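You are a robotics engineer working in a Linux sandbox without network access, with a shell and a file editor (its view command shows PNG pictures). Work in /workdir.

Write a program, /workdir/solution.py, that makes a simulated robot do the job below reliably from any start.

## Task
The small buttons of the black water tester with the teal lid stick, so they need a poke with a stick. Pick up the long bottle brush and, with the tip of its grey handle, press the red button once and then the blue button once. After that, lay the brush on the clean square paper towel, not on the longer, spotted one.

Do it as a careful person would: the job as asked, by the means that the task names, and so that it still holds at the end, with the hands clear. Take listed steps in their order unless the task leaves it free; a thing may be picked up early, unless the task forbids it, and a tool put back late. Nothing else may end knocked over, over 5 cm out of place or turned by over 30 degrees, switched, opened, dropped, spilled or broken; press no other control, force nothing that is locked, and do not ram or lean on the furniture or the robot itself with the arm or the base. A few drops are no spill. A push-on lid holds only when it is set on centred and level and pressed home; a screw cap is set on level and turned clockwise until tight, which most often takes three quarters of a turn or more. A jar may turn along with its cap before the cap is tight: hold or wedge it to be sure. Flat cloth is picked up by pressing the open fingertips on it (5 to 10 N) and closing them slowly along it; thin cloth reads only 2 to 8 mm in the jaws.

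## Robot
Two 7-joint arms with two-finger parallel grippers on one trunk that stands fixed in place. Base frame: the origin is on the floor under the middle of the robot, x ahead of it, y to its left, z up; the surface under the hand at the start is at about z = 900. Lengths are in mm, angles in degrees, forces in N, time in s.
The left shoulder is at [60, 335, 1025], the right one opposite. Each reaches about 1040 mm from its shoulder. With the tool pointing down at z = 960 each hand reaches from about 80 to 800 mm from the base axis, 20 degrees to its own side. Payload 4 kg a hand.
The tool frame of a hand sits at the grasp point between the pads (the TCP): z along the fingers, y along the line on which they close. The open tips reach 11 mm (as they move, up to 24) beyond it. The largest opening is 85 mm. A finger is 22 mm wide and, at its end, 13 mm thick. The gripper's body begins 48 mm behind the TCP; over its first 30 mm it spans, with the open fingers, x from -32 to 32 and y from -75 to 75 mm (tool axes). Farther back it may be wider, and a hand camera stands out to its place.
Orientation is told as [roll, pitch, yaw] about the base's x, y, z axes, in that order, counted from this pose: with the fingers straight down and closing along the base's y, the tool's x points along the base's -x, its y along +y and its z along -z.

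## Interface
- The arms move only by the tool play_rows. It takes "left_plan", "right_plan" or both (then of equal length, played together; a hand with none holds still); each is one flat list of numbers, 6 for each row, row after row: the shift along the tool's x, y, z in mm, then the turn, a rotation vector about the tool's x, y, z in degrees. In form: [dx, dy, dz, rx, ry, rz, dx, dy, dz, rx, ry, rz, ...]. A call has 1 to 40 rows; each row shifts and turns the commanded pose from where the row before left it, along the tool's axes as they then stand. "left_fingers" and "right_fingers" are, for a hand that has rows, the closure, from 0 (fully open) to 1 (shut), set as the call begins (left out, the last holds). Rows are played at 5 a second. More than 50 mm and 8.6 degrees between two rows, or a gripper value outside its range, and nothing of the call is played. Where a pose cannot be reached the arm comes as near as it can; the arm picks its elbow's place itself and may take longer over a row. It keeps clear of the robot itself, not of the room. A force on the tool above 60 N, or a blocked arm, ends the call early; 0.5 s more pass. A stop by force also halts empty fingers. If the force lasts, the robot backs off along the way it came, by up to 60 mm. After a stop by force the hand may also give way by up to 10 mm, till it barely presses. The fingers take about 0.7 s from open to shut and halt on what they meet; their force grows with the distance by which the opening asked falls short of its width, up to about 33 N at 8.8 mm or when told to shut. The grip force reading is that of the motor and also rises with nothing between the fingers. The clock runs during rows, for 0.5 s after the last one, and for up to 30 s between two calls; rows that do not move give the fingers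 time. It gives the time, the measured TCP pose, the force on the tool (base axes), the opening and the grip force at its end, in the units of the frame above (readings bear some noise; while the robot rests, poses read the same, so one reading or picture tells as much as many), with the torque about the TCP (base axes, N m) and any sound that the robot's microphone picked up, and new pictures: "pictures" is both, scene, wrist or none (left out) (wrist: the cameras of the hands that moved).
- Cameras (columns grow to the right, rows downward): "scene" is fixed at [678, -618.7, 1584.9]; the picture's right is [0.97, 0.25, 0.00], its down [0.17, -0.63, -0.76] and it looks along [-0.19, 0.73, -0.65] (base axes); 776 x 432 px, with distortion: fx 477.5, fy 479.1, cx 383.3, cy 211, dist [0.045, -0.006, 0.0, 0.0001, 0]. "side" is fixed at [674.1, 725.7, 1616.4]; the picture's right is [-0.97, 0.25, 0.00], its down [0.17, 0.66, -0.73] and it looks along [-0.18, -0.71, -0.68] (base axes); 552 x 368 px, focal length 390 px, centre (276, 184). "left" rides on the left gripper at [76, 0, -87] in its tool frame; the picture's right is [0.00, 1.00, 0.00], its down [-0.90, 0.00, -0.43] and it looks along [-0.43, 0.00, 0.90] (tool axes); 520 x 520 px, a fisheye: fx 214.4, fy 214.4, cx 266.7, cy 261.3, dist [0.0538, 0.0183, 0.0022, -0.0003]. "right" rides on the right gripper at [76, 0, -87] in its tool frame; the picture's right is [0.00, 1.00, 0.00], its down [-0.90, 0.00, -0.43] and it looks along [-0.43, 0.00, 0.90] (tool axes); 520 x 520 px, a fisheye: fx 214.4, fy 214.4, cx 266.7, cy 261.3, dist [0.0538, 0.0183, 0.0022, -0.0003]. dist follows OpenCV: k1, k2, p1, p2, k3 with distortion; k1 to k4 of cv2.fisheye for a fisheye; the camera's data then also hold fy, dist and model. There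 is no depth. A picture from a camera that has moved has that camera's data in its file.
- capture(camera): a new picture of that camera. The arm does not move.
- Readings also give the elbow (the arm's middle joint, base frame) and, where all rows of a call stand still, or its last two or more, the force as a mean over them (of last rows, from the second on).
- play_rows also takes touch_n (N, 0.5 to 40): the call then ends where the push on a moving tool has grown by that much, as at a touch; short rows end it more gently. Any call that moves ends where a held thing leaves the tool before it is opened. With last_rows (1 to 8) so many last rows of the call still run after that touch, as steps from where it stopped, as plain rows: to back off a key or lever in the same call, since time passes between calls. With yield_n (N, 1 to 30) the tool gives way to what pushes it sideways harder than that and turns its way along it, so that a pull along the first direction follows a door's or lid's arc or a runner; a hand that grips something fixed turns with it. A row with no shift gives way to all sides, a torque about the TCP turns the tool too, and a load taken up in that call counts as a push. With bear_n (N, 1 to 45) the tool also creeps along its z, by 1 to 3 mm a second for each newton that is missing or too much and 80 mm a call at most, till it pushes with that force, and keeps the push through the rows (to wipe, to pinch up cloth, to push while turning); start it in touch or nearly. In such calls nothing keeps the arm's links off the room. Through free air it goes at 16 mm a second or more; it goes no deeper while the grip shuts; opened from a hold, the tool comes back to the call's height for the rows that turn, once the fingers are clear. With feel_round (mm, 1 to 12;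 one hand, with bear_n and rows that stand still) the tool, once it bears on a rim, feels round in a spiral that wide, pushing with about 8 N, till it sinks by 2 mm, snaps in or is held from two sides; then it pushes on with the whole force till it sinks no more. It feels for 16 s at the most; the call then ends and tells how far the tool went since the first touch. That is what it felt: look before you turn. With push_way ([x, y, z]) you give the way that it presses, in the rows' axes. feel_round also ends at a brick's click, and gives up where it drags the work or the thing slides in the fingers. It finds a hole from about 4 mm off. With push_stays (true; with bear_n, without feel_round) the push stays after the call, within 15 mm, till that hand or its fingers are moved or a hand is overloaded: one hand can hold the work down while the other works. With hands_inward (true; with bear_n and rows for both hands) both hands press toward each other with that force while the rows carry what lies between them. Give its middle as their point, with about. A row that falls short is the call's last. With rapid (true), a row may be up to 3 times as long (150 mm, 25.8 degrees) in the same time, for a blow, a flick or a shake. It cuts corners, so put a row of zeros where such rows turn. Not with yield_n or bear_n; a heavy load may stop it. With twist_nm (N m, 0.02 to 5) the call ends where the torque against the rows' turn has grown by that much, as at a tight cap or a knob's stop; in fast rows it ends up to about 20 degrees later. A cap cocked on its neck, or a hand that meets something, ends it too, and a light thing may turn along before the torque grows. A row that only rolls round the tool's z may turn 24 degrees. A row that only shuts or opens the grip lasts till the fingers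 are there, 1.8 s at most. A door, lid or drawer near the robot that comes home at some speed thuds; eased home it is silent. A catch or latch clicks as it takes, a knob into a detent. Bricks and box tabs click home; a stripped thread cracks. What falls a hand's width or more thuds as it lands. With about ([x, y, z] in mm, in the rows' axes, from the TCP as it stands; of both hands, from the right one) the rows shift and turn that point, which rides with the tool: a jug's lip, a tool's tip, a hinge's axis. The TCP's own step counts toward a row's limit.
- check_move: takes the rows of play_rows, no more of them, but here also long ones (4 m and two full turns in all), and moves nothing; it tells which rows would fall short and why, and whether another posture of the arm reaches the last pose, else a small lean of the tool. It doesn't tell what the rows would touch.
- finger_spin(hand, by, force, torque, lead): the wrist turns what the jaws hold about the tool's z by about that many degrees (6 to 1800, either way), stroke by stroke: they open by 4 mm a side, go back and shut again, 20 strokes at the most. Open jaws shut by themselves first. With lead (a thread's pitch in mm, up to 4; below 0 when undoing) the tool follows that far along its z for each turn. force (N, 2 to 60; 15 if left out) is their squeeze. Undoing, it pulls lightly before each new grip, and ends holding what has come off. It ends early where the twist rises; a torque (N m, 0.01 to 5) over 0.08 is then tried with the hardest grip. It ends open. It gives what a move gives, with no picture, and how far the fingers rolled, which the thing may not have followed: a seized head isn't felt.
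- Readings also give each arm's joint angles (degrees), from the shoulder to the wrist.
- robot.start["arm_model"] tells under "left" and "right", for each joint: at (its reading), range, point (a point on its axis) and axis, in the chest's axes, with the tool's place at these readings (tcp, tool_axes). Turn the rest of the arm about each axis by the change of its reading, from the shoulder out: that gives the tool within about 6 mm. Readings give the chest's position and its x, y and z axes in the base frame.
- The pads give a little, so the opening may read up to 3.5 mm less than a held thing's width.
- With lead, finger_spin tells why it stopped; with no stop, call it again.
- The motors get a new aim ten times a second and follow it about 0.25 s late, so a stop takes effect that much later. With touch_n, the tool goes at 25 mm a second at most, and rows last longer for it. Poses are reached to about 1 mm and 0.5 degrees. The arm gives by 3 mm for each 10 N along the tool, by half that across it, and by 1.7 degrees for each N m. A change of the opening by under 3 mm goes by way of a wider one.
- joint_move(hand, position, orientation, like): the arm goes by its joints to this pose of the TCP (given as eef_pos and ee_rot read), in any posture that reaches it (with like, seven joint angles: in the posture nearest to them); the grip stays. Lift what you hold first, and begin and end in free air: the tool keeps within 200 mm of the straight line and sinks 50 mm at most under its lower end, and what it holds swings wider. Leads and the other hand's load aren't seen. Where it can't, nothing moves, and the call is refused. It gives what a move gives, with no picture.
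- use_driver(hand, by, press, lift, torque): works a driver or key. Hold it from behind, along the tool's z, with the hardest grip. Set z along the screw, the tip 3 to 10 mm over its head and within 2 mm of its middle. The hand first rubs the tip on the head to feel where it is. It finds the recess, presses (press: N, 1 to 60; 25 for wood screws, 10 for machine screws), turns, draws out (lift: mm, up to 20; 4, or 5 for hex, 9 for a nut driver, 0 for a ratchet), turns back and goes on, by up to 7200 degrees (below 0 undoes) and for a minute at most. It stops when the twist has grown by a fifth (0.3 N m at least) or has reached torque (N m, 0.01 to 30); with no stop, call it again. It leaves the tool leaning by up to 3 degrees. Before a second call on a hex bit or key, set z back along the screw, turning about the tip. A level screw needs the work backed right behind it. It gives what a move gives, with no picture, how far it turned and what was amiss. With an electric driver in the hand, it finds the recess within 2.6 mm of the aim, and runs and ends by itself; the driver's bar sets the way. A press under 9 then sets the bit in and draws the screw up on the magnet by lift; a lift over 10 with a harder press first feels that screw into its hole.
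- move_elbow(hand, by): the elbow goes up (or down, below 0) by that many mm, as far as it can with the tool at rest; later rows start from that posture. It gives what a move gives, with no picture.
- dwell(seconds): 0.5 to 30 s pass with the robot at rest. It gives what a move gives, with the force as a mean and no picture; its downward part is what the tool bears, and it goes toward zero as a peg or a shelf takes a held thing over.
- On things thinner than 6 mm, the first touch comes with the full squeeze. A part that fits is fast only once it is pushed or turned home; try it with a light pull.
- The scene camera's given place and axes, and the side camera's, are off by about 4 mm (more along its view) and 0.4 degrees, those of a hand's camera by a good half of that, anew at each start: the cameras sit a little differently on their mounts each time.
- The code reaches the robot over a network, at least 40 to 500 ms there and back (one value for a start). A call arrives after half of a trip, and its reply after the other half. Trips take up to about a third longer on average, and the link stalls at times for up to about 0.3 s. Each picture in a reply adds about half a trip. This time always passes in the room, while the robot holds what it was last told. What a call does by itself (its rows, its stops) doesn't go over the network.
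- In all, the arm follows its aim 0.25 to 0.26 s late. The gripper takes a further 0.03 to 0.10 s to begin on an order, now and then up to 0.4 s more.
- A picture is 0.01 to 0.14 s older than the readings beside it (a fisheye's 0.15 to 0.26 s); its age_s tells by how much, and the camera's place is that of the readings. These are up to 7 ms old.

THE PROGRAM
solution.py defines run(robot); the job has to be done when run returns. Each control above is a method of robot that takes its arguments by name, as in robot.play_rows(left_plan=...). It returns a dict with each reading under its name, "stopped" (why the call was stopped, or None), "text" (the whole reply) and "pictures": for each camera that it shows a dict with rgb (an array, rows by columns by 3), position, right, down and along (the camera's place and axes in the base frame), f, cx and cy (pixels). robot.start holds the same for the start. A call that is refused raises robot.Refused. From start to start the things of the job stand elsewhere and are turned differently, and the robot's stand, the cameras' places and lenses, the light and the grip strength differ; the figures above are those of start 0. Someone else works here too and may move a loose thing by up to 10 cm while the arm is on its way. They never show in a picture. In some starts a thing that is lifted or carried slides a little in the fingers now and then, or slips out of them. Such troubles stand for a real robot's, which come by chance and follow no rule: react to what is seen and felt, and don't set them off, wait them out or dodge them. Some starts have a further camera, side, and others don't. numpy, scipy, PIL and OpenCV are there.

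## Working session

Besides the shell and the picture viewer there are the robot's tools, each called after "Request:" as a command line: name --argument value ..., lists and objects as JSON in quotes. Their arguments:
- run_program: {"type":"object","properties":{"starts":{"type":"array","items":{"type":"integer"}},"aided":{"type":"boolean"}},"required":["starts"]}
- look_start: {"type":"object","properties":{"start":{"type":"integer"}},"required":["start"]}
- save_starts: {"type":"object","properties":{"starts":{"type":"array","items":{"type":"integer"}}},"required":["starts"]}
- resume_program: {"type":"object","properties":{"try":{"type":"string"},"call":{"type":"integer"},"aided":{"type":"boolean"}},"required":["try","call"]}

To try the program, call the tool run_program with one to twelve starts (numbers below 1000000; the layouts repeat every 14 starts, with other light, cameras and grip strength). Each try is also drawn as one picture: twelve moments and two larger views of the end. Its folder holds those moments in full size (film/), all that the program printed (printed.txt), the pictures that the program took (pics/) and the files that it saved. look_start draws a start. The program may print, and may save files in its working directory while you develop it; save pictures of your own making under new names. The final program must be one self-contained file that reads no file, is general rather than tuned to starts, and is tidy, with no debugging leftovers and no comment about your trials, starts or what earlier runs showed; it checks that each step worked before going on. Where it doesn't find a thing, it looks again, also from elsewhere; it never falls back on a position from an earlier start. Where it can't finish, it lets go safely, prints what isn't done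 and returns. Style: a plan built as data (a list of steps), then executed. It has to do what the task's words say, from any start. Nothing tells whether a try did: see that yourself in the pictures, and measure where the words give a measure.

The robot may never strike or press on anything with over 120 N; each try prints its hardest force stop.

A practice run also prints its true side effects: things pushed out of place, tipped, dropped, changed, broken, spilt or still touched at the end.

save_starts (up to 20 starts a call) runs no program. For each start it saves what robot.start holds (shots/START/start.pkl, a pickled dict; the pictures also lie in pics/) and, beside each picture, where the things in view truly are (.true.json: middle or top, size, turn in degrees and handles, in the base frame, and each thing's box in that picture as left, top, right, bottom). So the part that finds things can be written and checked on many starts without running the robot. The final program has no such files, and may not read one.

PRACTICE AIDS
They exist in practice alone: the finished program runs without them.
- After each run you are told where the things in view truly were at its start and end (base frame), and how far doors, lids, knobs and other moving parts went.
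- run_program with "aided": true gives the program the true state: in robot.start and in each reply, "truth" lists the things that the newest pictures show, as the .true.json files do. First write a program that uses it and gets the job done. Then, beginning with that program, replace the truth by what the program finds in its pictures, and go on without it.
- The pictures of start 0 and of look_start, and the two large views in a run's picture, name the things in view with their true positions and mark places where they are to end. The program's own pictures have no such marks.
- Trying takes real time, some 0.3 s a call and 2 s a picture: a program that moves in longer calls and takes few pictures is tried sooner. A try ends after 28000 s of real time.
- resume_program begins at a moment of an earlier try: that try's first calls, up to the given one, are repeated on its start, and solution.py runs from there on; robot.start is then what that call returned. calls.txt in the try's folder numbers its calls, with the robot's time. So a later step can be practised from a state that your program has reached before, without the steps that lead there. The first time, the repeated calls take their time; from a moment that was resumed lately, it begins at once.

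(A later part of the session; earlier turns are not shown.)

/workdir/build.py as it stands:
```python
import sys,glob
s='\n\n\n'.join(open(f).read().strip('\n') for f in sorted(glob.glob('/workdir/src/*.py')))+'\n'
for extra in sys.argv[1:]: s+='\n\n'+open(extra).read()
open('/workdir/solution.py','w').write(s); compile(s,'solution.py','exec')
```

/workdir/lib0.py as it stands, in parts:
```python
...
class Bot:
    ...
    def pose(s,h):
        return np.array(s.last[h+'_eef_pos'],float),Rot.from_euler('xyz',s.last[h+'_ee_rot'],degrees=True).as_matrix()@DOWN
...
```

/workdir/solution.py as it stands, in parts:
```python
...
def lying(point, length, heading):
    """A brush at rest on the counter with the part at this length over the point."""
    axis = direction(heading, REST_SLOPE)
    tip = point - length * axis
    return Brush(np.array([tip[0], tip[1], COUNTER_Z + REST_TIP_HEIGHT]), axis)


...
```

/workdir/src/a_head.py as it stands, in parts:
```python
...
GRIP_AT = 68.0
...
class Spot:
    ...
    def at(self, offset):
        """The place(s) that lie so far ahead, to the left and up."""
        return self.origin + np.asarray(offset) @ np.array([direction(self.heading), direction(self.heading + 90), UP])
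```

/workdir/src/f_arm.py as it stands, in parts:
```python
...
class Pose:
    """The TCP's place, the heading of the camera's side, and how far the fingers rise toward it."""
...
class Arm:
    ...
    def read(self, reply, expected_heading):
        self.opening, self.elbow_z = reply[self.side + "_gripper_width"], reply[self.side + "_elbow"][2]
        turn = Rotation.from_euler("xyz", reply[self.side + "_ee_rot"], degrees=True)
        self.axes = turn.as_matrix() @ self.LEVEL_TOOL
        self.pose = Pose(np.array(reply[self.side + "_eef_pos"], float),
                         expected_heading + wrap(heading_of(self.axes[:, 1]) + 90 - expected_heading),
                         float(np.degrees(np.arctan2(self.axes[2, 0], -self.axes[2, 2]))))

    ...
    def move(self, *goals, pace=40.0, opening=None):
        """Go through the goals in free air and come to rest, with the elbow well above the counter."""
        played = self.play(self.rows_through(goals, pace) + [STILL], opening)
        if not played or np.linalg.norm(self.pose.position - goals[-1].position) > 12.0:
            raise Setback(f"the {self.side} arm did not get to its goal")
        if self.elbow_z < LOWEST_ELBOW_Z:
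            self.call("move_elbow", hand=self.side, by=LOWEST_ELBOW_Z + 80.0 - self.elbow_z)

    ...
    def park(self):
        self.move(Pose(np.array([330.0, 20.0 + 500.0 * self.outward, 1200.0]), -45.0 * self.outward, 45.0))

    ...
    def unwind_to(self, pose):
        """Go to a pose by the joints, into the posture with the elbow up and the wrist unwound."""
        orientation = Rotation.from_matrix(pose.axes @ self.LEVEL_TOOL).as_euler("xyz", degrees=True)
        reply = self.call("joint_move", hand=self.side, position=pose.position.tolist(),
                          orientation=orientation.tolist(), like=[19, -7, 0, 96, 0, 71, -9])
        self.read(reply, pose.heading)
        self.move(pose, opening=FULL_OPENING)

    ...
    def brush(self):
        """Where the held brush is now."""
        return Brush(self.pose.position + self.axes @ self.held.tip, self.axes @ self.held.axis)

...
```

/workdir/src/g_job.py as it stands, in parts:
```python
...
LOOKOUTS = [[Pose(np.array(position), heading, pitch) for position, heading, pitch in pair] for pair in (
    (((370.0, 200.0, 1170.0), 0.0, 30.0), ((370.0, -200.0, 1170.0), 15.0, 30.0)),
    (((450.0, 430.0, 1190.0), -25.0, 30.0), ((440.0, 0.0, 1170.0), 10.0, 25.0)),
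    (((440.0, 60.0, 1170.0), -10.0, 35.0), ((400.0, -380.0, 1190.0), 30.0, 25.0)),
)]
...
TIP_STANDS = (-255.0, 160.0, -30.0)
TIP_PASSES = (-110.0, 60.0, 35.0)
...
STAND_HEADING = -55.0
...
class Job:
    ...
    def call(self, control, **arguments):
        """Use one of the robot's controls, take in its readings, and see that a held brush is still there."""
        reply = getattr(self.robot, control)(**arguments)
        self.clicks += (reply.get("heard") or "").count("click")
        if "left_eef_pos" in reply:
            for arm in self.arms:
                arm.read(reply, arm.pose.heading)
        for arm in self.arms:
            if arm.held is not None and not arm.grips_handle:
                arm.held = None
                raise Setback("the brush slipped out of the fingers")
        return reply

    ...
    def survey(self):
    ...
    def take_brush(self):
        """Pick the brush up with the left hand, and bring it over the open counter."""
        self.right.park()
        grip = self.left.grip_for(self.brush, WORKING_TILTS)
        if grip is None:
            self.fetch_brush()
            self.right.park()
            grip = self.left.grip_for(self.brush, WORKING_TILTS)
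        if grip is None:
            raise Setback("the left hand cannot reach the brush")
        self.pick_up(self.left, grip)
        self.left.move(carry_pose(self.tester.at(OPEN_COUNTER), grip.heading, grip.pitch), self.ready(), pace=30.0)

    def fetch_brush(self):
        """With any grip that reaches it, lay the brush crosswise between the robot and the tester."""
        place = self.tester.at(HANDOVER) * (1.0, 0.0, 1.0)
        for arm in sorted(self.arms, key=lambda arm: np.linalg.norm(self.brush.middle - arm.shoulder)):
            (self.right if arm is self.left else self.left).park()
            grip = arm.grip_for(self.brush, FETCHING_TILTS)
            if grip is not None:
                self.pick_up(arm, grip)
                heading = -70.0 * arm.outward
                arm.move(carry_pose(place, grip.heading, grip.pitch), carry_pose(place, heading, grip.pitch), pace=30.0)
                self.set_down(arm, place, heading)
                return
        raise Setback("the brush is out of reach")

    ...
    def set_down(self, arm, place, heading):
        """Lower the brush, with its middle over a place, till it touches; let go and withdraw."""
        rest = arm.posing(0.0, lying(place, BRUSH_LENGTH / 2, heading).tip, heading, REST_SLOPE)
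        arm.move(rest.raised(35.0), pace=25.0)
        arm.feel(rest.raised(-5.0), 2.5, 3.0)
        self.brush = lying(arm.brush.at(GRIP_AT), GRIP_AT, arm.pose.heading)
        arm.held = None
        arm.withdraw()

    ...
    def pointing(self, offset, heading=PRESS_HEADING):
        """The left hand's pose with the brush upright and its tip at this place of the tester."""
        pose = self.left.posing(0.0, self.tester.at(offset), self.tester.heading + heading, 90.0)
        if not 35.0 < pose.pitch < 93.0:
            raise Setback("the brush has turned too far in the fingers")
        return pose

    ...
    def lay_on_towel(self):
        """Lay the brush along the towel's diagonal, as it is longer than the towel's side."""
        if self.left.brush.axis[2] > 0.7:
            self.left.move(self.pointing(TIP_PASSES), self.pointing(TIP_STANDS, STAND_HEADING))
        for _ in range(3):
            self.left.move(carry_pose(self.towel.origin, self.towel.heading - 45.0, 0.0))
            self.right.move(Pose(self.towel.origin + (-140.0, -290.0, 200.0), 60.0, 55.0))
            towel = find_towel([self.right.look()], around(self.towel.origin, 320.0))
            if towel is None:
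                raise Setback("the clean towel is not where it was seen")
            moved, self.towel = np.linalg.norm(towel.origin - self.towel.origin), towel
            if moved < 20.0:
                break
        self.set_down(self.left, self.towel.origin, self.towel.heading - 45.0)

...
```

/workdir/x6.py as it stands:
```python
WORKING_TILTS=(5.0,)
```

```bash
cd /workdir; python - <<'E'
p='src/f_arm.py'; s=open(p).read()
s=s.replace("self.move(Pose(np.array([330.0, 20.0 + 500.0 * self.outward, 1200.0]), -45.0 * self.outward, 45.0))","self.move(Pose(np.array([400.0, 20.0 + 520.0 * self.outward, 1180.0]), 25.0 * self.outward, 5.0))")
open(p,'w').write(s)
p='src/g_job.py'; s=open(p).read()
s=s.replace("self.left.move(self.pointing(TIP_PASSES), self.pointing(TIP_STANDS, STAND_HEADING))","self.left.move(self.pointing(TIP_PASSES), self.pointing(TIP_STANDS, STAND_HEADING))")
open(p,'w').write(s)
E
python build.py shim.py x6.py
```

```text
(no output)
```

Request:
run_program --starts '[116,121,125]' --aided true

```text
start 116: the program ran to its end; ended at 143 s after 72 calls; force stops 0; side effects: none; picture: runs/034_start116/film.png
truly, at the start (base frame, mm): bottle brush middle [485.0, -58.0, 932.0], turned 115.0 degrees; power button middle [780.0, 155.0, 966.0], slid to -0.0 (shut 0.0, open 3.0); zero button middle [780.0, 198.0, 966.0], slid to -0.0 (shut 0.0, open 3.0); spare paper towel middle [450.0, 450.0, 900.0]; chlorine tablet middle [697.0, -180.0, 911.0], turned -90.0 degrees; chlorine tablet middle [725.0, -152.0, 911.0], turned -90.0 degrees; tablet tub middle [725.0, -180.0, 930.0], turned -90.0 degrees; pool thermometer middle [745.0, -50.0, 907.0], turned -70.0 degrees; chlorine tablet middle [725.0, -208.0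, 911.0], turned -90.0 degrees; chlorine tablet middle [753.0, -180.0, 911.0], turned -90.0 degrees; read button middle [780.0, 105.0, 966.0], slid to -0.0 (shut 0.0, open 3.0); top right test bench drawer middle [651.0, -63.0, 769.0], slid to 0.0 (shut 0.0, open 655.0); spare sample bottle cap middle [865.0, -170.0, 1023.0], turned -84.0 degrees
truly, at the end (base frame, mm): bottle brush middle [450.0, 452.0, 933.0], turned -47.0 degrees; power button middle [780.0, 155.0, 966.0], slid to -0.0 (shut 0.0, open 3.0); zero button middle [780.0, 198.0, 966.0], slid to -0.0 (shut 0.0, open 3.0); spare paper towel middle [450.0, 450.0, 900.0]; chlorine tablet middle [697.0, -180.0, 911.0], turned -90.0 degrees; tablet tub middle [725.0, -180.0, 930.0], turned -90.0 degrees; chlorine tablet middle [725.0, -208.0, 911.0], turned -90.0 degrees; chlorine tablet middle [725.0, -152.0, 911.0], turned -90.0 degrees
truly, parts that move: power button slides from 0 (shut) to 3 (open) mm: -0 at the start, -0 to 3 on the way, -0 at the end; zero button slides from 0 (shut) to 3 (open) mm: -0 at the start, -0 to 3 on the way, -0 at the end; read button slides from 0 (shut) to 3 (open) mm: -0 at the start, -0 to -0 on the way, -0 at the end; top right test bench drawer slides from 0 (shut) to 655 (open) mm: 0 at the start, 0 to 0 on the way, 0 at the end; photometer lid turns from 0 (shut) to 88 (open) degrees: -0 at the start, -0 to -0 on the way, -0 at the end; left test bench cupboard door turns from 0 (shut) to 94 (open) degrees: 0 at the start, 0 to 0 on the way, 0 at the end
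Done: both buttons are pressed and the brush lies on the clean towel.

start 121: the program ran to its end; ended at 130 s after 57 calls; force stops 0; side effects: none; picture: runs/034_start121/film.png
truly, at the start (base frame, mm): bottle brush middle [469.0, -58.0, 932.0], turned 102.0 degrees; power button middle [780.0, 105.0, 966.0], slid to -0.0 (shut 0.0, open 3.0); zero button middle [780.0, 148.0, 966.0], slid to -0.0 (shut 0.0, open 3.0); spare paper towel middle [450.0, 400.0, 900.0]; chlorine tablet middle [589.0, -230.0, 911.0], turned -90.0 degrees; pool thermometer middle [637.0, -100.0, 907.0], turned -70.0 degrees; chlorine tablet middle [617.0, -202.0, 911.0], turned -90.0 degrees; tablet tub middle [617.0, -230.0, 930.0], turned -90.0 degrees; chlorine tablet middle [617.0, -258.0, 911.0], turned -90.0 degrees; chlorine tablet middle [645.0, -230.0, 911.0], turned -90.0 degrees; spare sample bottle cap middle [757.0, -220.0, 1023.0], turned -84.0 degrees; spare sample bottle middle [757.0, -220.0, 964.0], turned -84.0 degrees; read button middle [780.0, 55.0, 966.0], slid to -0.0 (shut 0.0, open 3.0); top right test bench drawer middle [651.0, -113.0, 769.0], slid to 0.0 (shut 0.0, open 655.0)
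truly, at the end (base frame, mm): bottle brush middle [451.0, 403.0, 933.0], turned -47.0 degrees; power button middle [780.0, 105.0, 966.0], slid to -0.0 (shut 0.0, open 3.0); zero button middle [780.0, 148.0, 966.0], slid to -0.0 (shut 0.0, open 3.0); spare paper towel middle [450.0, 400.0, 900.0]; chlorine tablet middle [589.0, -230.0, 911.0], turned -90.0 degrees; tablet tub middle [617.0, -230.0, 930.0], turned -90.0 degrees; chlorine tablet middle [617.0, -202.0, 911.0], turned -90.0 degrees; chlorine tablet middle [617.0, -258.0, 911.0], turned -90.0 degrees; chlorine tablet middle [645.0, -230.0, 911.0], turned -90.0 degrees; pool thermometer middle [637.0, -100.0, 907.0], turned -70.0 degrees; spare sample bottle cap middle [757.0, -220.0, 1023.0], turned -84.0 degrees; spare sample bottle middle [757.0, -220.0, 964.0], turned -84.0 degrees
truly, parts that move: power button slides from 0 (shut) to 3 (open) mm: -0 at the start, -0 to 3 on the way, -0 at the end; zero button slides from 0 (shut) to 3 (open) mm: -0 at the start, -0 to 3 on the way, -0 at the end; read button slides from 0 (shut) to 3 (open) mm: -0 at the start, -0 to -0 on the way, -0 at the end; top right test bench drawer slides from 0 (shut) to 655 (open) mm: 0 at the start, 0 to 0 on the way, 0 at the end; second right test bench drawer slides from 0 (shut) to 655 (open) mm: 0 at the start, 0 to 0 on the way, 0 at the end; photometer lid turns from 0 (shut) to 88 (open) degrees: -0 at the start, -0 to -0 on the way, -0 at the end; left test bench cupboard door turns from 0 (shut) to 94 (open) degrees: 0 at the start, 0 to 0 on the way, 0 at the end
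Done: both buttons are pressed and the brush lies on the clean towel.

start 125: the program ran to its end; ended at 223 s after 91 calls; force stops 0; side effects: none; picture: runs/034_start125/film.png
truly, at the start (base frame, mm): bottle brush middle [583.0, -4.0, 932.0], turned -168.0 degrees; power button middle [830.0, 105.0, 966.0], slid to -0.0 (shut 0.0, open 3.0); zero button middle [830.0, 148.0, 966.0], slid to -0.0 (shut 0.0, open 3.0); spare paper towel middle [500.0, 400.0, 900.0]
truly, at the end (base frame, mm): bottle brush middle [504.0, 405.0, 933.0], turned -46.0 degrees; power button middle [830.0, 105.0, 966.0], slid to -0.0 (shut 0.0, open 3.0); zero button middle [830.0, 148.0, 966.0], slid to -0.0 (shut 0.0, open 3.0); spare paper towel middle [500.0, 398.0, 900.0]; tablet tub middle [710.0, -268.0, 930.0], turned -90.0 degrees; chlorine tablet middle [710.0, -240.0, 911.0], turned -90.0 degrees; chlorine tablet middle [710.0, -296.0, 911.0], turned -90.0 degrees; pool thermometer middle [730.0, -138.0, 907.0], turned -70.0 degrees
truly, parts that move: power button slides from 0 (shut) to 3 (open) mm: -0 at the start, -0 to 3 on the way, -0 at the end; zero button slides from 0 (shut) to 3 (open) mm: -0 at the start, -0 to 3 on the way, -0 at the end; read button slides from 0 (shut) to 3 (open) mm: -0 at the start, -0 to -0 on the way, -0 at the end; photometer lid turns from 0 (shut) to 88 (open) degrees: -0 at the start, -0 to -0 on the way, 0 at the end; left test bench cupboard door turns from 0 (shut) to 94 (open) degrees: 0 at the start, 0 to 0 on the way, 0 at the end
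Setback: the brush is not where it was seen.
Done: both buttons are pressed and the brush lies on the clean towel.
```

```bash
cd /workdir; for s in 116 121 125; do echo $s; grep -h "take_brush play\|fetch_brush play\|face_tester .* r n\|lay_on_towel .* r n\|move_\|pick_up.*w=2[0-9]\|>>>\|ERR.*fit_ly" runs/034_start$s/dev.txt | sed 's/play_ //; s/F=\[[^]]*\]//' | cut -c1-130; done; grep -B8 "not where" runs/034_start125/dev.txt | cut -c1-190
```

```text
116
[32.8] take_brush r n=9 p=[ 395 -500 1181]  w=85.0 q=[-2  5 29 77 -3 93  6] e=[  97 -338 1444]  
[35.4] take_brush.fetch_brush l n=10 p=[ 399  540 1181]  w=85.1 q=[-13   8  24  74  -4  94  12] e=[ 120  350 1442]  
[47.6] take_brush.fetch_brush.pick_up r n=5 p=[ 524 -143  928]  w=24.3 q=[29 33 -4 86 20 65 72] e=[ 262 -224 1374]  
[49.0] take_brush.fetch_brush.pick_up r n=4 p=[ 525 -141  958]  w=24.3 q=[29 32 -4 82 19 70 73] e=[ 254 -226 1382]  
[51.7] take_brush.fetch_brush r n=11 p=[ 422  -91 1006]  w=24.3 q=[40 29  1 78  8 87 30] e=[ 219 -204 1395]  
[64.0] take_brush r n=14 p=[ 403 -501 1180]  w=46.8 q=[ 1  6 33 76 -4 94  6] e=[ 110 -335 1443]  
[75.3] take_brush.pick_up l n=5 p=[422 -96 928]  w=24.5 q=[  47   37   -1   76   -4   64 -117] e=[ 238  148 1362]  
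[76.7] take_brush.pick_up l n=4 p=[423 -97 957]  w=24.5 q=[  47   36    0   72   -4   70 -117] e=[ 238  153 1361]  
[81.3] take_brush l n=20 p=[ 460  207 1005]  w=24.5 q=[  6  19 -15  92   5  71   3] e=[ 195  322 1422]  
[82.9] take_brush l n=5 p=[ 455  246 1005]  w=24.5 q=[ -3  17 -20  96   6  69  36] e=[ 178  343 1430]  
[90.8] face_tester r n=16 p=[ 674    8 1054]  w=46.8 q=[-26  60 -76 105 -24 -21  80] e=[ 375 -495 1246]  
[118.4] lay_on_towel r n=11 p=[ 308  158 1100]  w=46.8 q=[  4  13 -71 117 -95 -19  97] e=[ 152 -333 1435]  
>>> Done: both buttons are pressed and the brush lies on the clean towel.
121
[34.7] take_brush r n=9 p=[ 401 -500 1182]  w=85.3 q=[-3  6 27 76 -3 94  5] e=[ 106 -340 1443]  
[48.1] take_brush.pick_up l n=5 p=[ 487 -157  929]  w=24.3 q=[  38   51  -25   52   18   76 -157] e=[ 321  134 1290]  
[49.7] take_brush.pick_up l n=4 p=[ 487 -156  958]  w=24.3 q=[  38   50  -25   49   17   80 -156] e=[ 315  136 1297]  
[54.6] take_brush l n=20 p=[ 485  134 1005]  w=24.3 q=[ -8  35 -54  81  26  80 -52] e=[ 293  368 1375]  
[57.1] take_brush l n=9 p=[ 458  200 1005]  w=24.3 q=[-26  35 -73  92  34  79   3] e=[ 270  446 1375]  
[63.9] face_tester move_ l n=0 p=[ 516  278 1006]  w=24.3 q=[-81  77 -83 125 -21  13 107] e=[ 113  735 1124]  
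[69.2] face_tester r n=15 p=[ 681  -42 1053]  w=85.3 q=[  16   32   10  108 -122   49  141] e=[ 278 -275 1381]  
[102.9] lay_on_towel r n=12 p=[ 312  113 1100]  w=85.3 q=[141  30 114 125 -89  44  82] e=[ -99 -182 1384]  
>>> Done: both buttons are pressed and the brush lies on the clean towel.
125
[35.5] take_brush r n=9 p=[ 399 -500 1182]  w=85.2 q=[-4  6 26 76 -3 94  5] e=[ 104 -339 1443]  
[39.2] take_brush.fetch_brush l n=10 p=[ 401  540 1179]  w=85.6 q=[-14   8  23  74  -4  94  11] e=[ 121  352 1443]  
>>> Setback: the brush is not where it was seen.
[81.9] take_brush r n=9 p=[ 398 -501 1179]  w=85.0 q=[-4  5 27 77 -3 93  5] e=[ 106 -336 1442]  
[84.9] take_brush.fetch_brush l n=10 p=[ 398  539 1181]  w=85.6 q=[-13   8  23  74  -4  94  11] e=[ 121  349 1442]  
[100.7] take_brush.fetch_brush.pick_up r n=5 p=[656 -68 929]  w=24.6 q=[  46   45   41   72  -32   58 -171] e=[ 273 -118 1319]  
[102.4] take_brush.fetch_brush.pick_up r n=4 p=[655 -68 959]  w=24.6 q=[  46   43   42   69  -30   61 -172] e=[ 267 -125 1330]  
[107.3] take_brush.fetch_brush r n=20 p=[ 543  -34 1004]  w=23.9 q=[ 35  42  27  57 -31  92 -60] e=[ 296 -169 1337]  
[111.7] take_brush.fetch_brush r n=17 p=[ 479  -92 1004]  w=23.9 q=[40 35  9 67  5 91 38] e=[ 247 -177 1368]  
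[126.3] take_brush r n=14 p=[ 401 -500 1181]  w=46.9 q=[ 4  6 36 77 -4 94  6] e=[ 106 -331 1442]  
[141.7] take_brush.pick_up l n=5 p=[478 -87 926]  w=24.5 q=[  44   42    3   67   -7   70 -109] e=[ 268  135 1337]  
[143.4] take_brush.pick_up l n=4 p=[479 -88 956]  w=24.5 q=[  44   41    3   64   -7   73 -110] e=[ 260  144 1344]  
[148.3] take_brush l n=20 p=[ 514  170 1007]  w=24.5 q=[  8  27 -19  80   9  75  13] e=[ 252  311 1401]  
[149.9] take_brush l n=3 p=[ 511  190 1006]  w=24.5 q=[  3  26 -22  82  10  74  28] e=[ 245  328 1402]  
[158.1] face_tester r n=16 p=[ 735  -50 1054]  w=46.9 q=[-30  62 -74  95 -36  -8  96] e=[ 375 -526 1229]  
[194.9] lay_on_towel r n=12 p=[ 358  101 1098]  w=46.9 q=[ -3   4 -56 121 -63   5  71] e=[  85 -340 1442]  
>>> Done: both buttons are pressed and the brush lies on the clean towel.
[39.2] take_brush.fetch_brush play_ l n=10 p=[ 401  540 1179] F=[0.3, -0.4, 0.2] w=85.6 q=[-14   8  23  74  -4  94  11] e=[ 121  352 1443]  
KEYS check_move ['stopped', 'text', 'every row is in reach', 'truth', 'pictures']
    check every row is in reach
[44.5] take_brush.fetch_brush.pick_up play_ r n=20 p=[ 556 -169 1094] F=[0.1, -0.6, 0.6] w=85.2 q=[21 29 -5 61 11 90 97] e=[ 249 -261 1396]  
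[47.7] take_brush.fetch_brush.pick_up play_ r n=11 p=[ 636   -2 1051] F=[0.4, 1.2, 0.1] w=85.2 q=[ 23  41 -22  50  21  76 155] e=[ 318 -232 1343]  
    #8 fit_lying score 0.82 tip [748.6  26.5 908.7] hd -169 shift [10.   0.7  0. ] 4.0 ERR [ 2.  -0.9  0.3] 1.0 (0.3s)
[50.5] take_brush.fetch_brush.pick_up play_ r n=5 p=[664   9 980] F=[-0.3, -0.9, -0.1] w=63.1 q=[ 25  47 -17  52  20  69 151] e=[ 338 -207 1311]  
    #9 fit_lying score 0.21 tip [787.2  31.1 908.7] hd -164 shift [38.5  4.7  0. ] 4.5 ERR [63.  83.9  0.3] 1.5 (0.2s)
>>> Setback: the brush is not where it was seen.
```

```bash
cd /workdir; python - <<'E'
p='src/f_arm.py'; s=open(p).read()
s=s.replace("self.move(Pose(np.array([400.0, 20.0 + 520.0 * self.outward, 1180.0]), 25.0 * self.outward, 5.0))","self.move(Pose(np.array([330.0, 20.0 + 500.0 * self.outward, 1200.0]), -45.0 * self.outward, 45.0))")
open(p,'w').write(s)
p='src/g_job.py'; s=open(p).read()
s=s.replace('''            self.fetch_brush()
            self.right.park()
''','''            self.fetch_brush()
            self.survey()
            self.right.park()
''')
s=s.replace('''        for arm in sorted(self.arms, key=lambda arm: np.linalg.norm(self.brush.middle - arm.shoulder)):
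            (self.right if arm is self.left else self.left).park()
''','''        for index in np.argsort([np.linalg.norm(self.brush.middle - arm.shoulder) for arm in self.arms]):
            arm, other = self.arms[index], self.arms[1 - index]
            other.park()
            arm.unwind_to(LOOKOUTS[0][index])
''')
s=s.replace('''        self.brush = lying(arm.brush.at(GRIP_AT), GRIP_AT, arm.pose.heading)
        arm.held = None
''','''        arm.held = None
''')
open(p,'w').write(s)
E
python build.py shim.py
```

```text
(no output)
```

Request:
run_program --starts '[126,127,128,129,130,131,132,133,134,135,136,137]' --aided true

```text
start 126: the program ran to its end; ended at 163 s after 78 calls; force stops 0; side effects: none; picture: runs/035_start126/film.png
truly, at the start (base frame, mm): bottle brush middle [493.0, -115.0, 932.0], turned 119.0 degrees; power button middle [830.0, 105.0, 966.0], slid to -0.0 (shut 0.0, open 3.0); zero button middle [830.0, 148.0, 966.0], slid to -0.0 (shut 0.0, open 3.0); spare paper towel middle [500.0, 400.0, 900.0]; pool thermometer middle [730.0, -156.0, 907.0], turned -70.0 degrees; chlorine tablet middle [682.0, -286.0, 911.0], turned -90.0 degrees; tablet tub middle [710.0, -286.0, 930.0], turned -90.0 degrees; chlorine tablet middle [710.0, -314.0, 911.0], turned -90.0 degrees; chlorine tablet middle [738.0, -286.0, 911.0], turned -90.0 degrees; read button middle [830.0, 55.0, 966.0], slid to -0.0 (shut 0.0, open 3.0); top right test bench drawer middle [701.0, -113.0, 769.0], slid to 0.0 (shut 0.0, open 655.0)
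truly, at the end (base frame, mm): bottle brush middle [503.0, 405.0, 932.0], turned -50.0 degrees; power button middle [830.0, 105.0, 966.0], slid to -0.0 (shut 0.0, open 3.0); zero button middle [830.0, 148.0, 966.0], slid to -0.0 (shut 0.0, open 3.0); spare paper towel middle [500.0, 400.0, 900.0]; chlorine tablet middle [682.0, -286.0, 911.0], turned -90.0 degrees; tablet tub middle [710.0, -286.0, 930.0], turned -90.0 degrees; chlorine tablet middle [710.0, -258.0, 911.0], turned -90.0 degrees; chlorine tablet middle [710.0, -314.0, 911.0], turned -90.0 degrees; pool thermometer middle [730.0, -156.0, 907.0], turned -70.0 degrees
truly, parts that move: power button slides from 0 (shut) to 3 (open) mm: -0 at the start, -0 to 3 on the way, -0 at the end; zero button slides from 0 (shut) to 3 (open) mm: -0 at the start, -0 to 3 on the way, -0 at the end; read button slides from 0 (shut) to 3 (open) mm: -0 at the start, -0 to -0 on the way, -0 at the end; top right test bench drawer slides from 0 (shut) to 655 (open) mm: 0 at the start, 0 to 0 on the way, 0 at the end; photometer lid turns from 0 (shut) to 88 (open) degrees: -0 at the start, -0 to -0 on the way, -0 at the end; left test bench cupboard door turns from 0 (shut) to 94 (open) degrees: 0 at the start, 0 to 0 on the way, 0 at the end
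Setback: the brush slipped out of the fingers.
Done: both buttons are pressed and the brush lies on the clean towel.

start 127: the program ran to its end; ended at 128 s after 63 calls; force stops 0; side effects: none; picture: runs/035_start127/film.png
truly, at the start (base frame, mm): bottle brush middle [490.0, 163.0, 932.0], turned 175.0 degrees; power button middle [830.0, 105.0, 966.0], slid to -0.0 (shut 0.0, open 3.0); zero button middle [830.0, 148.0, 966.0], slid to -0.0 (shut 0.0, open 3.0); spare paper towel middle [500.0, 400.0, 900.0]
truly, at the end (base frame, mm): bottle brush middle [501.0, 397.0, 933.0], turned -47.0 degrees; power button middle [830.0, 105.0, 966.0], slid to -0.0 (shut 0.0, open 3.0); zero button middle [830.0, 148.0, 966.0], slid to -0.0 (shut 0.0, open 3.0); spare paper towel middle [500.0, 400.0, 900.0]
truly, parts that move: power button slides from 0 (shut) to 3 (open) mm: -0 at the start, -0 to 3 on the way, -0 at the end; zero button slides from 0 (shut) to 3 (open) mm: -0 at the start, -0 to 3 on the way, -0 at the end; read button slides from 0 (shut) to 3 (open) mm: -0 at the start, -0 to -0 on the way, -0 at the end; photometer lid turns from 0 (shut) to 88 (open) degrees: -0 at the start, -0 to -0 on the way, -0 at the end; left test bench cupboard door turns from 0 (shut) to 94 (open) degrees: 0 at the start, 0 to 0 on the way, 0 at the end
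Done: both buttons are pressed and the brush lies on the clean towel.

start 128: the program ran to its end; ended at 119 s after 58 calls; force stops 0; side effects: none; picture: runs/035_start128/film.png
truly, at the start (base frame, mm): bottle brush middle [568.0, -117.0, 932.0], turned 83.0 degrees; power button middle [880.0, 55.0, 966.0], slid to -0.0 (shut 0.0, open 3.0); zero button middle [880.0, 98.0, 966.0], slid to -0.0 (shut 0.0, open 3.0); spare paper towel middle [550.0, 350.0, 900.0]
truly, at the end (base frame, mm): bottle brush middle [551.0, 351.0, 933.0], turned -47.0 degrees; power button middle [880.0, 55.0, 966.0], slid to -0.0 (shut 0.0, open 3.0); zero button middle [880.0, 98.0, 966.0], slid to -0.0 (shut 0.0, open 3.0); spare paper towel middle [550.0, 350.0, 900.0]
truly, parts that move: power button slides from 0 (shut) to 3 (open) mm: -0 at the start, -0 to 3 on the way, -0 at the end; zero button slides from 0 (shut) to 3 (open) mm: -0 at the start, -0 to 3 on the way, -0 at the end; top right test bench drawer slides from 0 (shut) to 655 (open) mm: 0 at the start, 0 to 0 on the way, 0 at the end; read button slides from 0 (shut) to 3 (open) mm: -0 at the start, -0 to -0 on the way, -0 at the end; second right test bench drawer slides from 0 (shut) to 655 (open) mm: 0 at the start, 0 to 0 on the way, 0 at the end; photometer lid turns from 0 (shut) to 88 (open) degrees: -0 at the start, -0 to -0 on the way, -0 at the end; left test bench cupboard door turns from 0 (shut) to 94 (open) degrees: 0 at the start, 0 to 0 on the way, 0 at the end
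Done: both buttons are pressed and the brush lies on the clean towel.

start 129: the program ran to its end; ended at 112 s after 54 calls; force stops 0; side effects: none; picture: runs/035_start129/film.png
truly, at the start (base frame, mm): bottle brush middle [589.0, 140.0, 932.0], turned -159.0 degrees; power button middle [830.0, 55.0, 966.0], slid to -0.0 (shut 0.0, open 3.0); zero button middle [830.0, 98.0, 966.0], slid to -0.0 (shut 0.0, open 3.0); spare paper towel middle [500.0, 350.0, 900.0]; chlorine comparator middle [678.0, 454.0, 947.0], turned -96.0 degrees; yellow dropper cap middle [790.0, 340.0, 971.0], turned -85.0 degrees
truly, at the end (base frame, mm): bottle brush middle [497.0, 348.0, 933.0], turned -47.0 degrees; power button middle [830.0, 55.0, 966.0], slid to -0.0 (shut 0.0, open 3.0); zero button middle [830.0, 98.0, 966.0], slid to -0.0 (shut 0.0, open 3.0); spare paper towel middle [500.0, 350.0, 900.0]; chlorine tablet middle [682.0, -341.0, 911.0], turned -90.0 degrees; chlorine tablet middle [710.0, -313.0, 911.0], turned -90.0 degrees; tablet tub middle [710.0, -341.0, 930.0], turned -90.0 degrees; pool thermometer middle [730.0, -211.0, 907.0], turned -70.0 degrees
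truly, parts that move: power button slides from 0 (shut) to 3 (open) mm: -0 at the start, -0 to 3 on the way, -0 at the end; zero button slides from 0 (shut) to 3 (open) mm: -0 at the start, -0 to 3 on the way, -0 at the end; read button slides from 0 (shut) to 3 (open) mm: -0 at the start, -0 to -0 on the way, -0 at the end; photometer lid turns from 0 (shut) to 88 (open) degrees: -0 at the start, -0 to -0 on the way, -0 at the end; left test bench cupboard door turns from 0 (shut) to 94 (open) degrees: 0 at the start, 0 to 0 on the way, 0 at the end
Done: both buttons are pressed and the brush lies on the clean towel.

start 130: the program ran to its end; ended at 186 s after 82 calls; force stops 0; side effects: none; picture: runs/035_start130/film.png
truly, at the start (base frame, mm): bottle brush middle [485.0, -58.0, 932.0], turned 115.0 degrees; power button middle [780.0, 155.0, 966.0], slid to -0.0 (shut 0.0, open 3.0); zero button middle [780.0, 198.0, 966.0], slid to -0.0 (shut 0.0, open 3.0); spare paper towel middle [450.0, 450.0, 900.0]; chlorine comparator middle [628.0, 554.0, 947.0], turned -96.0 degrees; yellow dropper cap middle [740.0, 440.0, 971.0], turned -85.0 degrees; dpd dye dropper middle [740.0, 440.0, 940.0], turned -85.0 degrees; yellow dropper cap middle [740.0, 510.0, 971.0], turned -82.0 degrees; chlorine tablet middle [697.0, -180.0, 911.0], turned -90.0 degrees; dpd buffer dropper middle [740.0, 510.0, 940.0], turned -82.0 degrees; chlorine tablet middle [725.0, -152.0, 911.0], turned -90.0 degrees; tablet tub middle [725.0, -180.0, 930.0], turned -90.0 degrees; red dropper cap middle [740.0, 580.0, 971.0], turned -79.0 degrees; pool thermometer middle [745.0, -50.0, 907.0], turned -70.0 degrees; chlorine tablet middle [725.0, -208.0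, 911.0], turned -90.0 degrees; phenol red dropper middle [740.0, 580.0, 940.0], turned -79.0 degrees
truly, at the end (base frame, mm): bottle brush middle [454.0, 452.0, 932.0], turned -50.0 degrees; power button middle [780.0, 155.0, 966.0], slid to -0.0 (shut 0.0, open 3.0); zero button middle [780.0, 198.0, 966.0], slid to -0.0 (shut 0.0, open 3.0); spare paper towel middle [450.0, 450.0, 900.0]; chlorine tablet middle [697.0, -180.0, 911.0], turned -90.0 degrees; tablet tub middle [725.0, -180.0, 930.0], turned -90.0 degrees; chlorine tablet middle [725.0, -208.0, 911.0], turned -90.0 degrees; chlorine tablet middle [725.0, -152.0, 911.0], turned -90.0 degrees
truly, parts that move: power button slides from 0 (shut) to 3 (open) mm: -0 at the start, -0 to 3 on the way, -0 at the end; zero button slides from 0 (shut) to 3 (open) mm: -0 at the start, -0 to 3 on the way, -0 at the end; read button slides from 0 (shut) to 3 (open) mm: -0 at the start, -0 to -0 on the way, -0 at the end; photometer lid turns from 0 (shut) to 88 (open) degrees: -0 at the start, -0 to -0 on the way, -0 at the end; left test bench cupboard door turns from 0 (shut) to 94 (open) degrees: 0 at the start, 0 to 0 on the way, 0 at the end
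Setback: the brush slipped out of the fingers.
Done: both buttons are pressed and the brush lies on the clean towel.

start 131: the program ran to its end; ended at 135 s after 69 calls; force stops 0; side effects: none; picture: runs/035_start131/film.png
truly, at the start (base frame, mm): bottle brush middle [455.0, 165.0, 932.0], turned 28.0 degrees; power button middle [780.0, 155.0, 966.0], slid to -0.0 (shut 0.0, open 3.0); zero button middle [780.0, 198.0, 966.0], slid to -0.0 (shut 0.0, open 3.0); spare paper towel middle [450.0, 450.0, 900.0]; tablet tub middle [660.0, -134.0, 930.0], turned -90.0 degrees; chlorine tablet middle [660.0, -106.0, 911.0], turned -90.0 degrees; pool thermometer middle [680.0, -4.0, 907.0], turned -70.0 degrees; chlorine tablet middle [660.0, -162.0, 911.0], turned -90.0 degrees; chlorine tablet middle [688.0, -134.0, 911.0], turned -90.0 degrees; spare sample bottle cap middle [800.0, -124.0, 1023.0], turned -84.0 degrees; read button middle [780.0, 105.0, 966.0], slid to -0.0 (shut 0.0, open 3.0); spare sample bottle middle [800.0, -124.0, 964.0], turned -84.0 degrees; top right test bench drawer middle [651.0, -63.0, 769.0], slid to 0.0 (shut 0.0, open 655.0)
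truly, at the end (base frame, mm): bottle brush middle [452.0, 450.0, 933.0], turned -46.0 degrees; power button middle [780.0, 155.0, 966.0], slid to -0.0 (shut 0.0, open 3.0); zero button middle [780.0, 198.0, 966.0], slid to -0.0 (shut 0.0, open 3.0); spare paper towel middle [450.0, 450.0, 900.0]; chlorine tablet middle [632.0, -134.0, 911.0], turned -90.0 degrees; tablet tub middle [660.0, -134.0, 930.0], turned -90.0 degrees; chlorine tablet middle [660.0, -162.0, 911.0], turned -90.0 degrees; chlorine tablet middle [660.0, -106.0, 911.0], turned -90.0 degrees; chlorine tablet middle [688.0, -134.0, 911.0], turned -90.0 degrees
truly, parts that move: power button slides from 0 (shut) to 3 (open) mm: -0 at the start, -0 to 3 on the way, -0 at the end; zero button slides from 0 (shut) to 3 (open) mm: -0 at the start, -0 to 3 on the way, -0 at the end; read button slides from 0 (shut) to 3 (open) mm: -0 at the start, -0 to -0 on the way, -0 at the end; top right test bench drawer slides from 0 (shut) to 655 (open) mm: 0 at the start, 0 to 0 on the way, 0 at the end; photometer lid turns from 0 (shut) to 88 (open) degrees: -0 at the start, -0 to -0 on the way, -0 at the end; second right test bench drawer slides from 0 (shut) to 655 (open) mm: 0 at the start, 0 to 0 on the way, 0 at the end; left test bench cupboard door turns from 0 (shut) to 94 (open) degrees: 0 at the start, 0 to 0 on the way, 0 at the end
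Setback: the brush is not where it was seen.
Done: both buttons are pressed and the brush lies on the clean towel.

start 132: the program ran to its end; ended at 193 s after 103 calls; force stops 0; side effects: none; picture: runs/035_start132/film.png
truly, at the start (base frame, mm): bottle brush middle [519.0, 183.0, 932.0], turned -21.0 degrees; power button middle [830.0, 105.0, 966.0], slid to -0.0 (shut 0.0, open 3.0); zero button middle [830.0, 148.0, 966.0], slid to -0.0 (shut 0.0, open 3.0); spare paper towel middle [500.0, 400.0, 900.0]; pool thermometer middle [704.0, -100.0, 907.0], turned -70.0 degrees; chlorine tablet middle [656.0, -230.0, 911.0], turned -90.0 degrees; chlorine tablet middle [684.0, -202.0, 911.0], turned -90.0 degrees; tablet tub middle [684.0, -230.0, 930.0], turned -90.0 degrees; chlorine tablet middle [684.0, -258.0, 911.0], turned -90.0 degrees; chlorine tablet middle [712.0, -230.0, 911.0], turned -90.0 degrees
truly, at the end (base frame, mm): bottle brush middle [495.0, 396.0, 915.0], turned -46.0 degrees; power button middle [830.0, 105.0, 966.0], slid to -0.0 (shut 0.0, open 3.0); zero button middle [830.0, 148.0, 966.0], slid to -0.0 (shut 0.0, open 3.0); spare paper towel middle [498.0, 404.0, 900.0]; chlorine tablet middle [656.0, -230.0, 911.0], turned -90.0 degrees; tablet tub middle [684.0, -230.0, 930.0], turned -90.0 degrees; chlorine tablet middle [684.0, -202.0, 911.0], turned -90.0 degrees; chlorine tablet middle [684.0, -258.0, 911.0], turned -90.0 degrees; chlorine tablet middle [712.0, -230.0, 911.0], turned -90.0 degrees; pool thermometer middle [704.0, -100.0, 907.0], turned -70.0 degrees
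truly, parts that move: power button slides from 0 (shut) to 3 (open) mm: -0 at the start, -0 to 3 on the way, -0 at the end; zero button slides from 0 (shut) to 3 (open) mm: -0 at the start, -0 to 3 on the way, -0 at the end; read button slides from 0 (shut) to 3 (open) mm: -0 at the start, -0 to -0 on the way, -0 at the end; photometer lid turns from 0 (shut) to 88 (open) degrees: -0 at the start, -0 to -0 on the way, -0 at the end; left test bench cupboard door turns from 0 (shut) to 94 (open) degrees: 0 at the start, 0 to 0 on the way, 0 at the end
Setback: the brush slipped out of the fingers.
Setback: the brush slipped out of the fingers.
Done: both buttons are pressed and the brush lies on the clean towel.

start 133: the program ran to its end; ended at 138 s after 61 calls; force stops 0; side effects: none; picture: runs/035_start133/film.png
truly, at the start (base frame, mm): bottle brush middle [543.0, 133.0, 932.0], turned 173.0 degrees; power button middle [830.0, 55.0, 966.0], slid to -0.0 (shut 0.0, open 3.0); zero button middle [830.0, 98.0, 966.0], slid to -0.0 (shut 0.0, open 3.0); spare paper towel middle [500.0, 350.0, 900.0]; pool thermometer middle [730.0, -178.0, 907.0], turned -70.0 degrees; read button middle [830.0, 5.0, 966.0], slid to -0.0 (shut 0.0, open 3.0); chlorine tablet middle [682.0, -308.0, 911.0], turned -90.0 degrees; tablet tub middle [710.0, -308.0, 930.0], turned -90.0 degrees
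truly, at the end (base frame, mm): bottle brush middle [505.0, 346.0, 933.0], turned -46.0 degrees; power button middle [830.0, 55.0, 966.0], slid to -0.0 (shut 0.0, open 3.0); zero button middle [830.0, 98.0, 966.0], slid to -0.0 (shut 0.0, open 3.0); spare paper towel middle [500.0, 349.0, 900.0]; chlorine tablet middle [682.0, -308.0, 911.0], turned -90.0 degrees; chlorine tablet middle [710.0, -280.0, 911.0], turned -90.0 degrees; tablet tub middle [710.0, -308.0, 930.0], turned -90.0 degrees; pool thermometer middle [730.0, -178.0, 907.0], turned -70.0 degrees; chlorine tablet middle [710.0, -336.0, 911.0], turned -90.0 degrees
truly, parts that move: power button slides from 0 (shut) to 3 (open) mm: -0 at the start, -0 to 3 on the way, -0 at the end; zero button slides from 0 (shut) to 3 (open) mm: -0 at the start, -0 to 3 on the way, -0 at the end; read button slides from 0 (shut) to 3 (open) mm: -0 at the start, -0 to -0 on the way, -0 at the end; photometer lid turns from 0 (shut) to 88 (open) degrees: -0 at the start, -0 to -0 on the way, -0 at the end; left test bench cupboard door turns from 0 (shut) to 94 (open) degrees: 0 at the start, 0 to 0 on the way, 0 at the end
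Done: both buttons are pressed and the brush lies on the clean towel.

start 134: the program ran to its end; ended at 159 s after 76 calls; force stops 0; side effects: none; picture: runs/035_start134/film.png
truly, at the start (base frame, mm): bottle brush middle [570.0, 185.0, 932.0], turned 11.0 degrees; power button middle [880.0, 105.0, 966.0], slid to -0.0 (shut 0.0, open 3.0); zero button middle [880.0, 148.0, 966.0], slid to -0.0 (shut 0.0, open 3.0); spare paper towel middle [550.0, 400.0, 900.0]; pool thermometer middle [780.0, -58.0, 907.0], turned -70.0 degrees; tablet tub middle [760.0, -188.0, 930.0], turned -90.0 degrees; chlorine tablet middle [760.0, -216.0, 911.0], turned -90.0 degrees; chlorine tablet middle [788.0, -188.0, 911.0], turned -90.0 degrees
truly, at the end (base frame, mm): bottle brush middle [555.0, 402.0, 933.0], turned -46.0 degrees; power button middle [880.0, 105.0, 966.0], slid to -0.0 (shut 0.0, open 3.0); zero button middle [880.0, 148.0, 966.0], slid to -0.0 (shut 0.0, open 3.0); spare paper towel middle [550.0, 398.0, 900.0]
truly, parts that move: power button slides from 0 (shut) to 3 (open) mm: -0 at the start, -0 to 3 on the way, -0 at the end; zero button slides from 0 (shut) to 3 (open) mm: -0 at the start, -0 to 3 on the way, -0 at the end; read button slides from 0 (shut) to 3 (open) mm: -0 at the start, -0 to -0 on the way, -0 at the end; photometer lid turns from 0 (shut) to 88 (open) degrees: -0 at the start, -0 to -0 on the way, -0 at the end; top right test bench drawer slides from 0 (shut) to 655 (open) mm: 0 at the start, 0 to 0 on the way, 0 at the end; right test bench cupboard door turns from 0 (shut) to 94 (open) degrees: 0 at the start, 0 to 0 on the way, 0 at the end; left test bench cupboard door turns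 from 0 (shut) to 94 (open) degrees: 0 at the start, 0 to 0 on the way, 0 at the end
Setback: the brush slipped out of the fingers.
Done: both buttons are pressed and the brush lies on the clean towel.

start 135: the program ran to its end; ended at 121 s after 54 calls; force stops 0; side effects: none; picture: runs/035_start135/film.png
truly, at the start (base frame, mm): bottle brush middle [469.0, -58.0, 932.0], turned 102.0 degrees; power button middle [780.0, 105.0, 966.0], slid to -0.0 (shut 0.0, open 3.0); zero button middle [780.0, 148.0, 966.0], slid to -0.0 (shut 0.0, open 3.0); spare paper towel middle [450.0, 400.0, 900.0]; pool thermometer middle [637.0, -100.0, 907.0], turned -70.0 degrees; chlorine tablet middle [589.0, -230.0, 911.0], turned -90.0 degrees; chlorine tablet middle [617.0, -202.0, 911.0], turned -90.0 degrees; tablet tub middle [617.0, -230.0, 930.0], turned -90.0 degrees; chlorine tablet middle [617.0, -258.0, 911.0], turned -90.0 degrees; spare sample bottle cap middle [757.0, -220.0, 1023.0], turned -84.0 degrees; spare sample bottle middle [757.0, -220.0, 964.0], turned -84.0 degrees; read button middle [780.0, 55.0, 966.0], slid to -0.0 (shut 0.0, open 3.0); top right test bench drawer middle [651.0, -113.0, 769.0], slid to 0.0 (shut 0.0, open 655.0); chlorine comparator middle [628.0, 504.0, 947.0], turned -96.0 degrees
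truly, at the end (base frame, mm): bottle brush middle [450.0, 398.0, 933.0], turned -47.0 degrees; power button middle [780.0, 105.0, 966.0], slid to -0.0 (shut 0.0, open 3.0); zero button middle [780.0, 148.0, 966.0], slid to -0.0 (shut 0.0, open 3.0); spare paper towel middle [450.0, 400.0, 900.0]; chlorine tablet middle [589.0, -230.0, 911.0], turned -90.0 degrees; tablet tub middle [617.0, -230.0, 930.0], turned -90.0 degrees; chlorine tablet middle [617.0, -202.0, 911.0], turned -90.0 degrees; chlorine tablet middle [617.0, -258.0, 911.0], turned -90.0 degrees; chlorine tablet middle [645.0, -230.0, 911.0], turned -90.0 degrees; pool thermometer middle [637.0, -100.0, 907.0], turned -70.0 degrees; spare sample bottle cap middle [757.0, -220.0, 1023.0], turned -84.0 degrees; spare sample bottle middle [757.0, -220.0, 964.0], turned -84.0 degrees
truly, parts that move: power button slides from 0 (shut) to 3 (open) mm: -0 at the start, -0 to 3 on the way, -0 at the end; zero button slides from 0 (shut) to 3 (open) mm: -0 at the start, -0 to 3 on the way, -0 at the end; read button slides from 0 (shut) to 3 (open) mm: -0 at the start, -0 to -0 on the way, -0 at the end; top right test bench drawer slides from 0 (shut) to 655 (open) mm: 0 at the start, 0 to 0 on the way, 0 at the end; photometer lid turns from 0 (shut) to 88 (open) degrees: -0 at the start, -0 to -0 on the way, -0 at the end; left test bench cupboard door turns from 0 (shut) to 94 (open) degrees: 0 at the start, 0 to 0 on the way, 0 at the end
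Done: both buttons are pressed and the brush lies on the clean towel.

start 136: the program ran to its end; ended at 148 s after 76 calls; force stops 0; side effects: none; picture: runs/035_start136/film.png
truly, at the start (base frame, mm): bottle brush middle [410.0, 12.0, 932.0], turned -84.0 degrees; power button middle [780.0, 55.0, 966.0], slid to -0.0 (shut 0.0, open 3.0); zero button middle [780.0, 98.0, 966.0], slid to -0.0 (shut 0.0, open 3.0); spare paper towel middle [450.0, 350.0, 900.0]
truly, at the end (base frame, mm): bottle brush middle [444.0, 347.0, 931.0], turned -45.0 degrees; power button middle [780.0, 55.0, 966.0], slid to -0.0 (shut 0.0, open 3.0); zero button middle [780.0, 98.0, 966.0], slid to -0.0 (shut 0.0, open 3.0); spare paper towel middle [450.0, 349.0, 900.0]; chlorine tablet middle [695.0, -280.0, 911.0], turned -90.0 degrees; chlorine comparator middle [628.0, 454.0, 947.0], turned -96.0 degrees; tablet tub middle [723.0, -280.0, 930.0], turned -90.0 degrees; chlorine tablet middle [723.0, -252.0, 911.0], turned -90.0 degrees; yellow dropper cap middle [740.0, 340.0, 971.0], turned -85.0 degrees
truly, parts that move: power button slides from 0 (shut) to 3 (open) mm: -0 at the start, -0 to 3 on the way, -0 at the end; zero button slides from 0 (shut) to 3 (open) mm: -0 at the start, -0 to 3 on the way, -0 at the end; read button slides from 0 (shut) to 3 (open) mm: -0 at the start, -0 to -0 on the way, -0 at the end; photometer lid turns from 0 (shut) to 88 (open) degrees: -0 at the start, -0 to -0 on the way, 0 at the end; left test bench cupboard door turns from 0 (shut) to 94 (open) degrees: 0 at the start, 0 to 0 on the way, 0 at the end
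Setback: the brush slipped out of the fingers.
Done: both buttons are pressed and the brush lies on the clean towel.

start 137: the program ran to its end; ended at 126 s after 59 calls; force stops 0; side effects: none; picture: runs/035_start137/film.png
truly, at the start (base frame, mm): bottle brush middle [518.0, -93.0, 932.0], turned -162.0 degrees; power button middle [830.0, 55.0, 966.0], slid to -0.0 (shut 0.0, open 3.0); zero button middle [830.0, 98.0, 966.0], slid to -0.0 (shut 0.0, open 3.0); spare paper towel middle [500.0, 350.0, 900.0]; chlorine tablet middle [732.0, -280.0, 911.0], turned -90.0 degrees; pool thermometer middle [780.0, -150.0, 907.0], turned -70.0 degrees; tablet tub middle [760.0, -280.0, 930.0], turned -90.0 degrees; chlorine tablet middle [760.0, -308.0, 911.0], turned -90.0 degrees; read button middle [830.0, 5.0, 966.0], slid to -0.0 (shut 0.0, open 3.0); chlorine tablet middle [788.0, -280.0, 911.0], turned -90.0 degrees; top right test bench drawer middle [701.0, -163.0, 769.0], slid to 0.0 (shut 0.0, open 655.0)
truly, at the end (base frame, mm): bottle brush middle [502.0, 348.0, 933.0], turned -48.0 degrees; power button middle [830.0, 55.0, 966.0], slid to -0.0 (shut 0.0, open 3.0); zero button middle [830.0, 98.0, 966.0], slid to -0.0 (shut 0.0, open 3.0); spare paper towel middle [500.0, 350.0, 900.0]
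truly, parts that move: power button slides from 0 (shut) to 3 (open) mm: -0 at the start, -0 to 3 on the way, -0 at the end; zero button slides from 0 (shut) to 3 (open) mm: -0 at the start, -0 to 3 on the way, -0 at the end; read button slides from 0 (shut) to 3 (open) mm: -0 at the start, -0 to -0 on the way, -0 at the end; top right test bench drawer slides from 0 (shut) to 655 (open) mm: 0 at the start, 0 to 0 on the way, 0 at the end; photometer lid turns from 0 (shut) to 88 (open) degrees: -0 at the start, -0 to -0 on the way, -0 at the end; left test bench cupboard door turns from 0 (shut) to 94 (open) degrees: 0 at the start, 0 to 0 on the way, 0 at the end
Done: both buttons are pressed and the brush lies on the clean towel.
```

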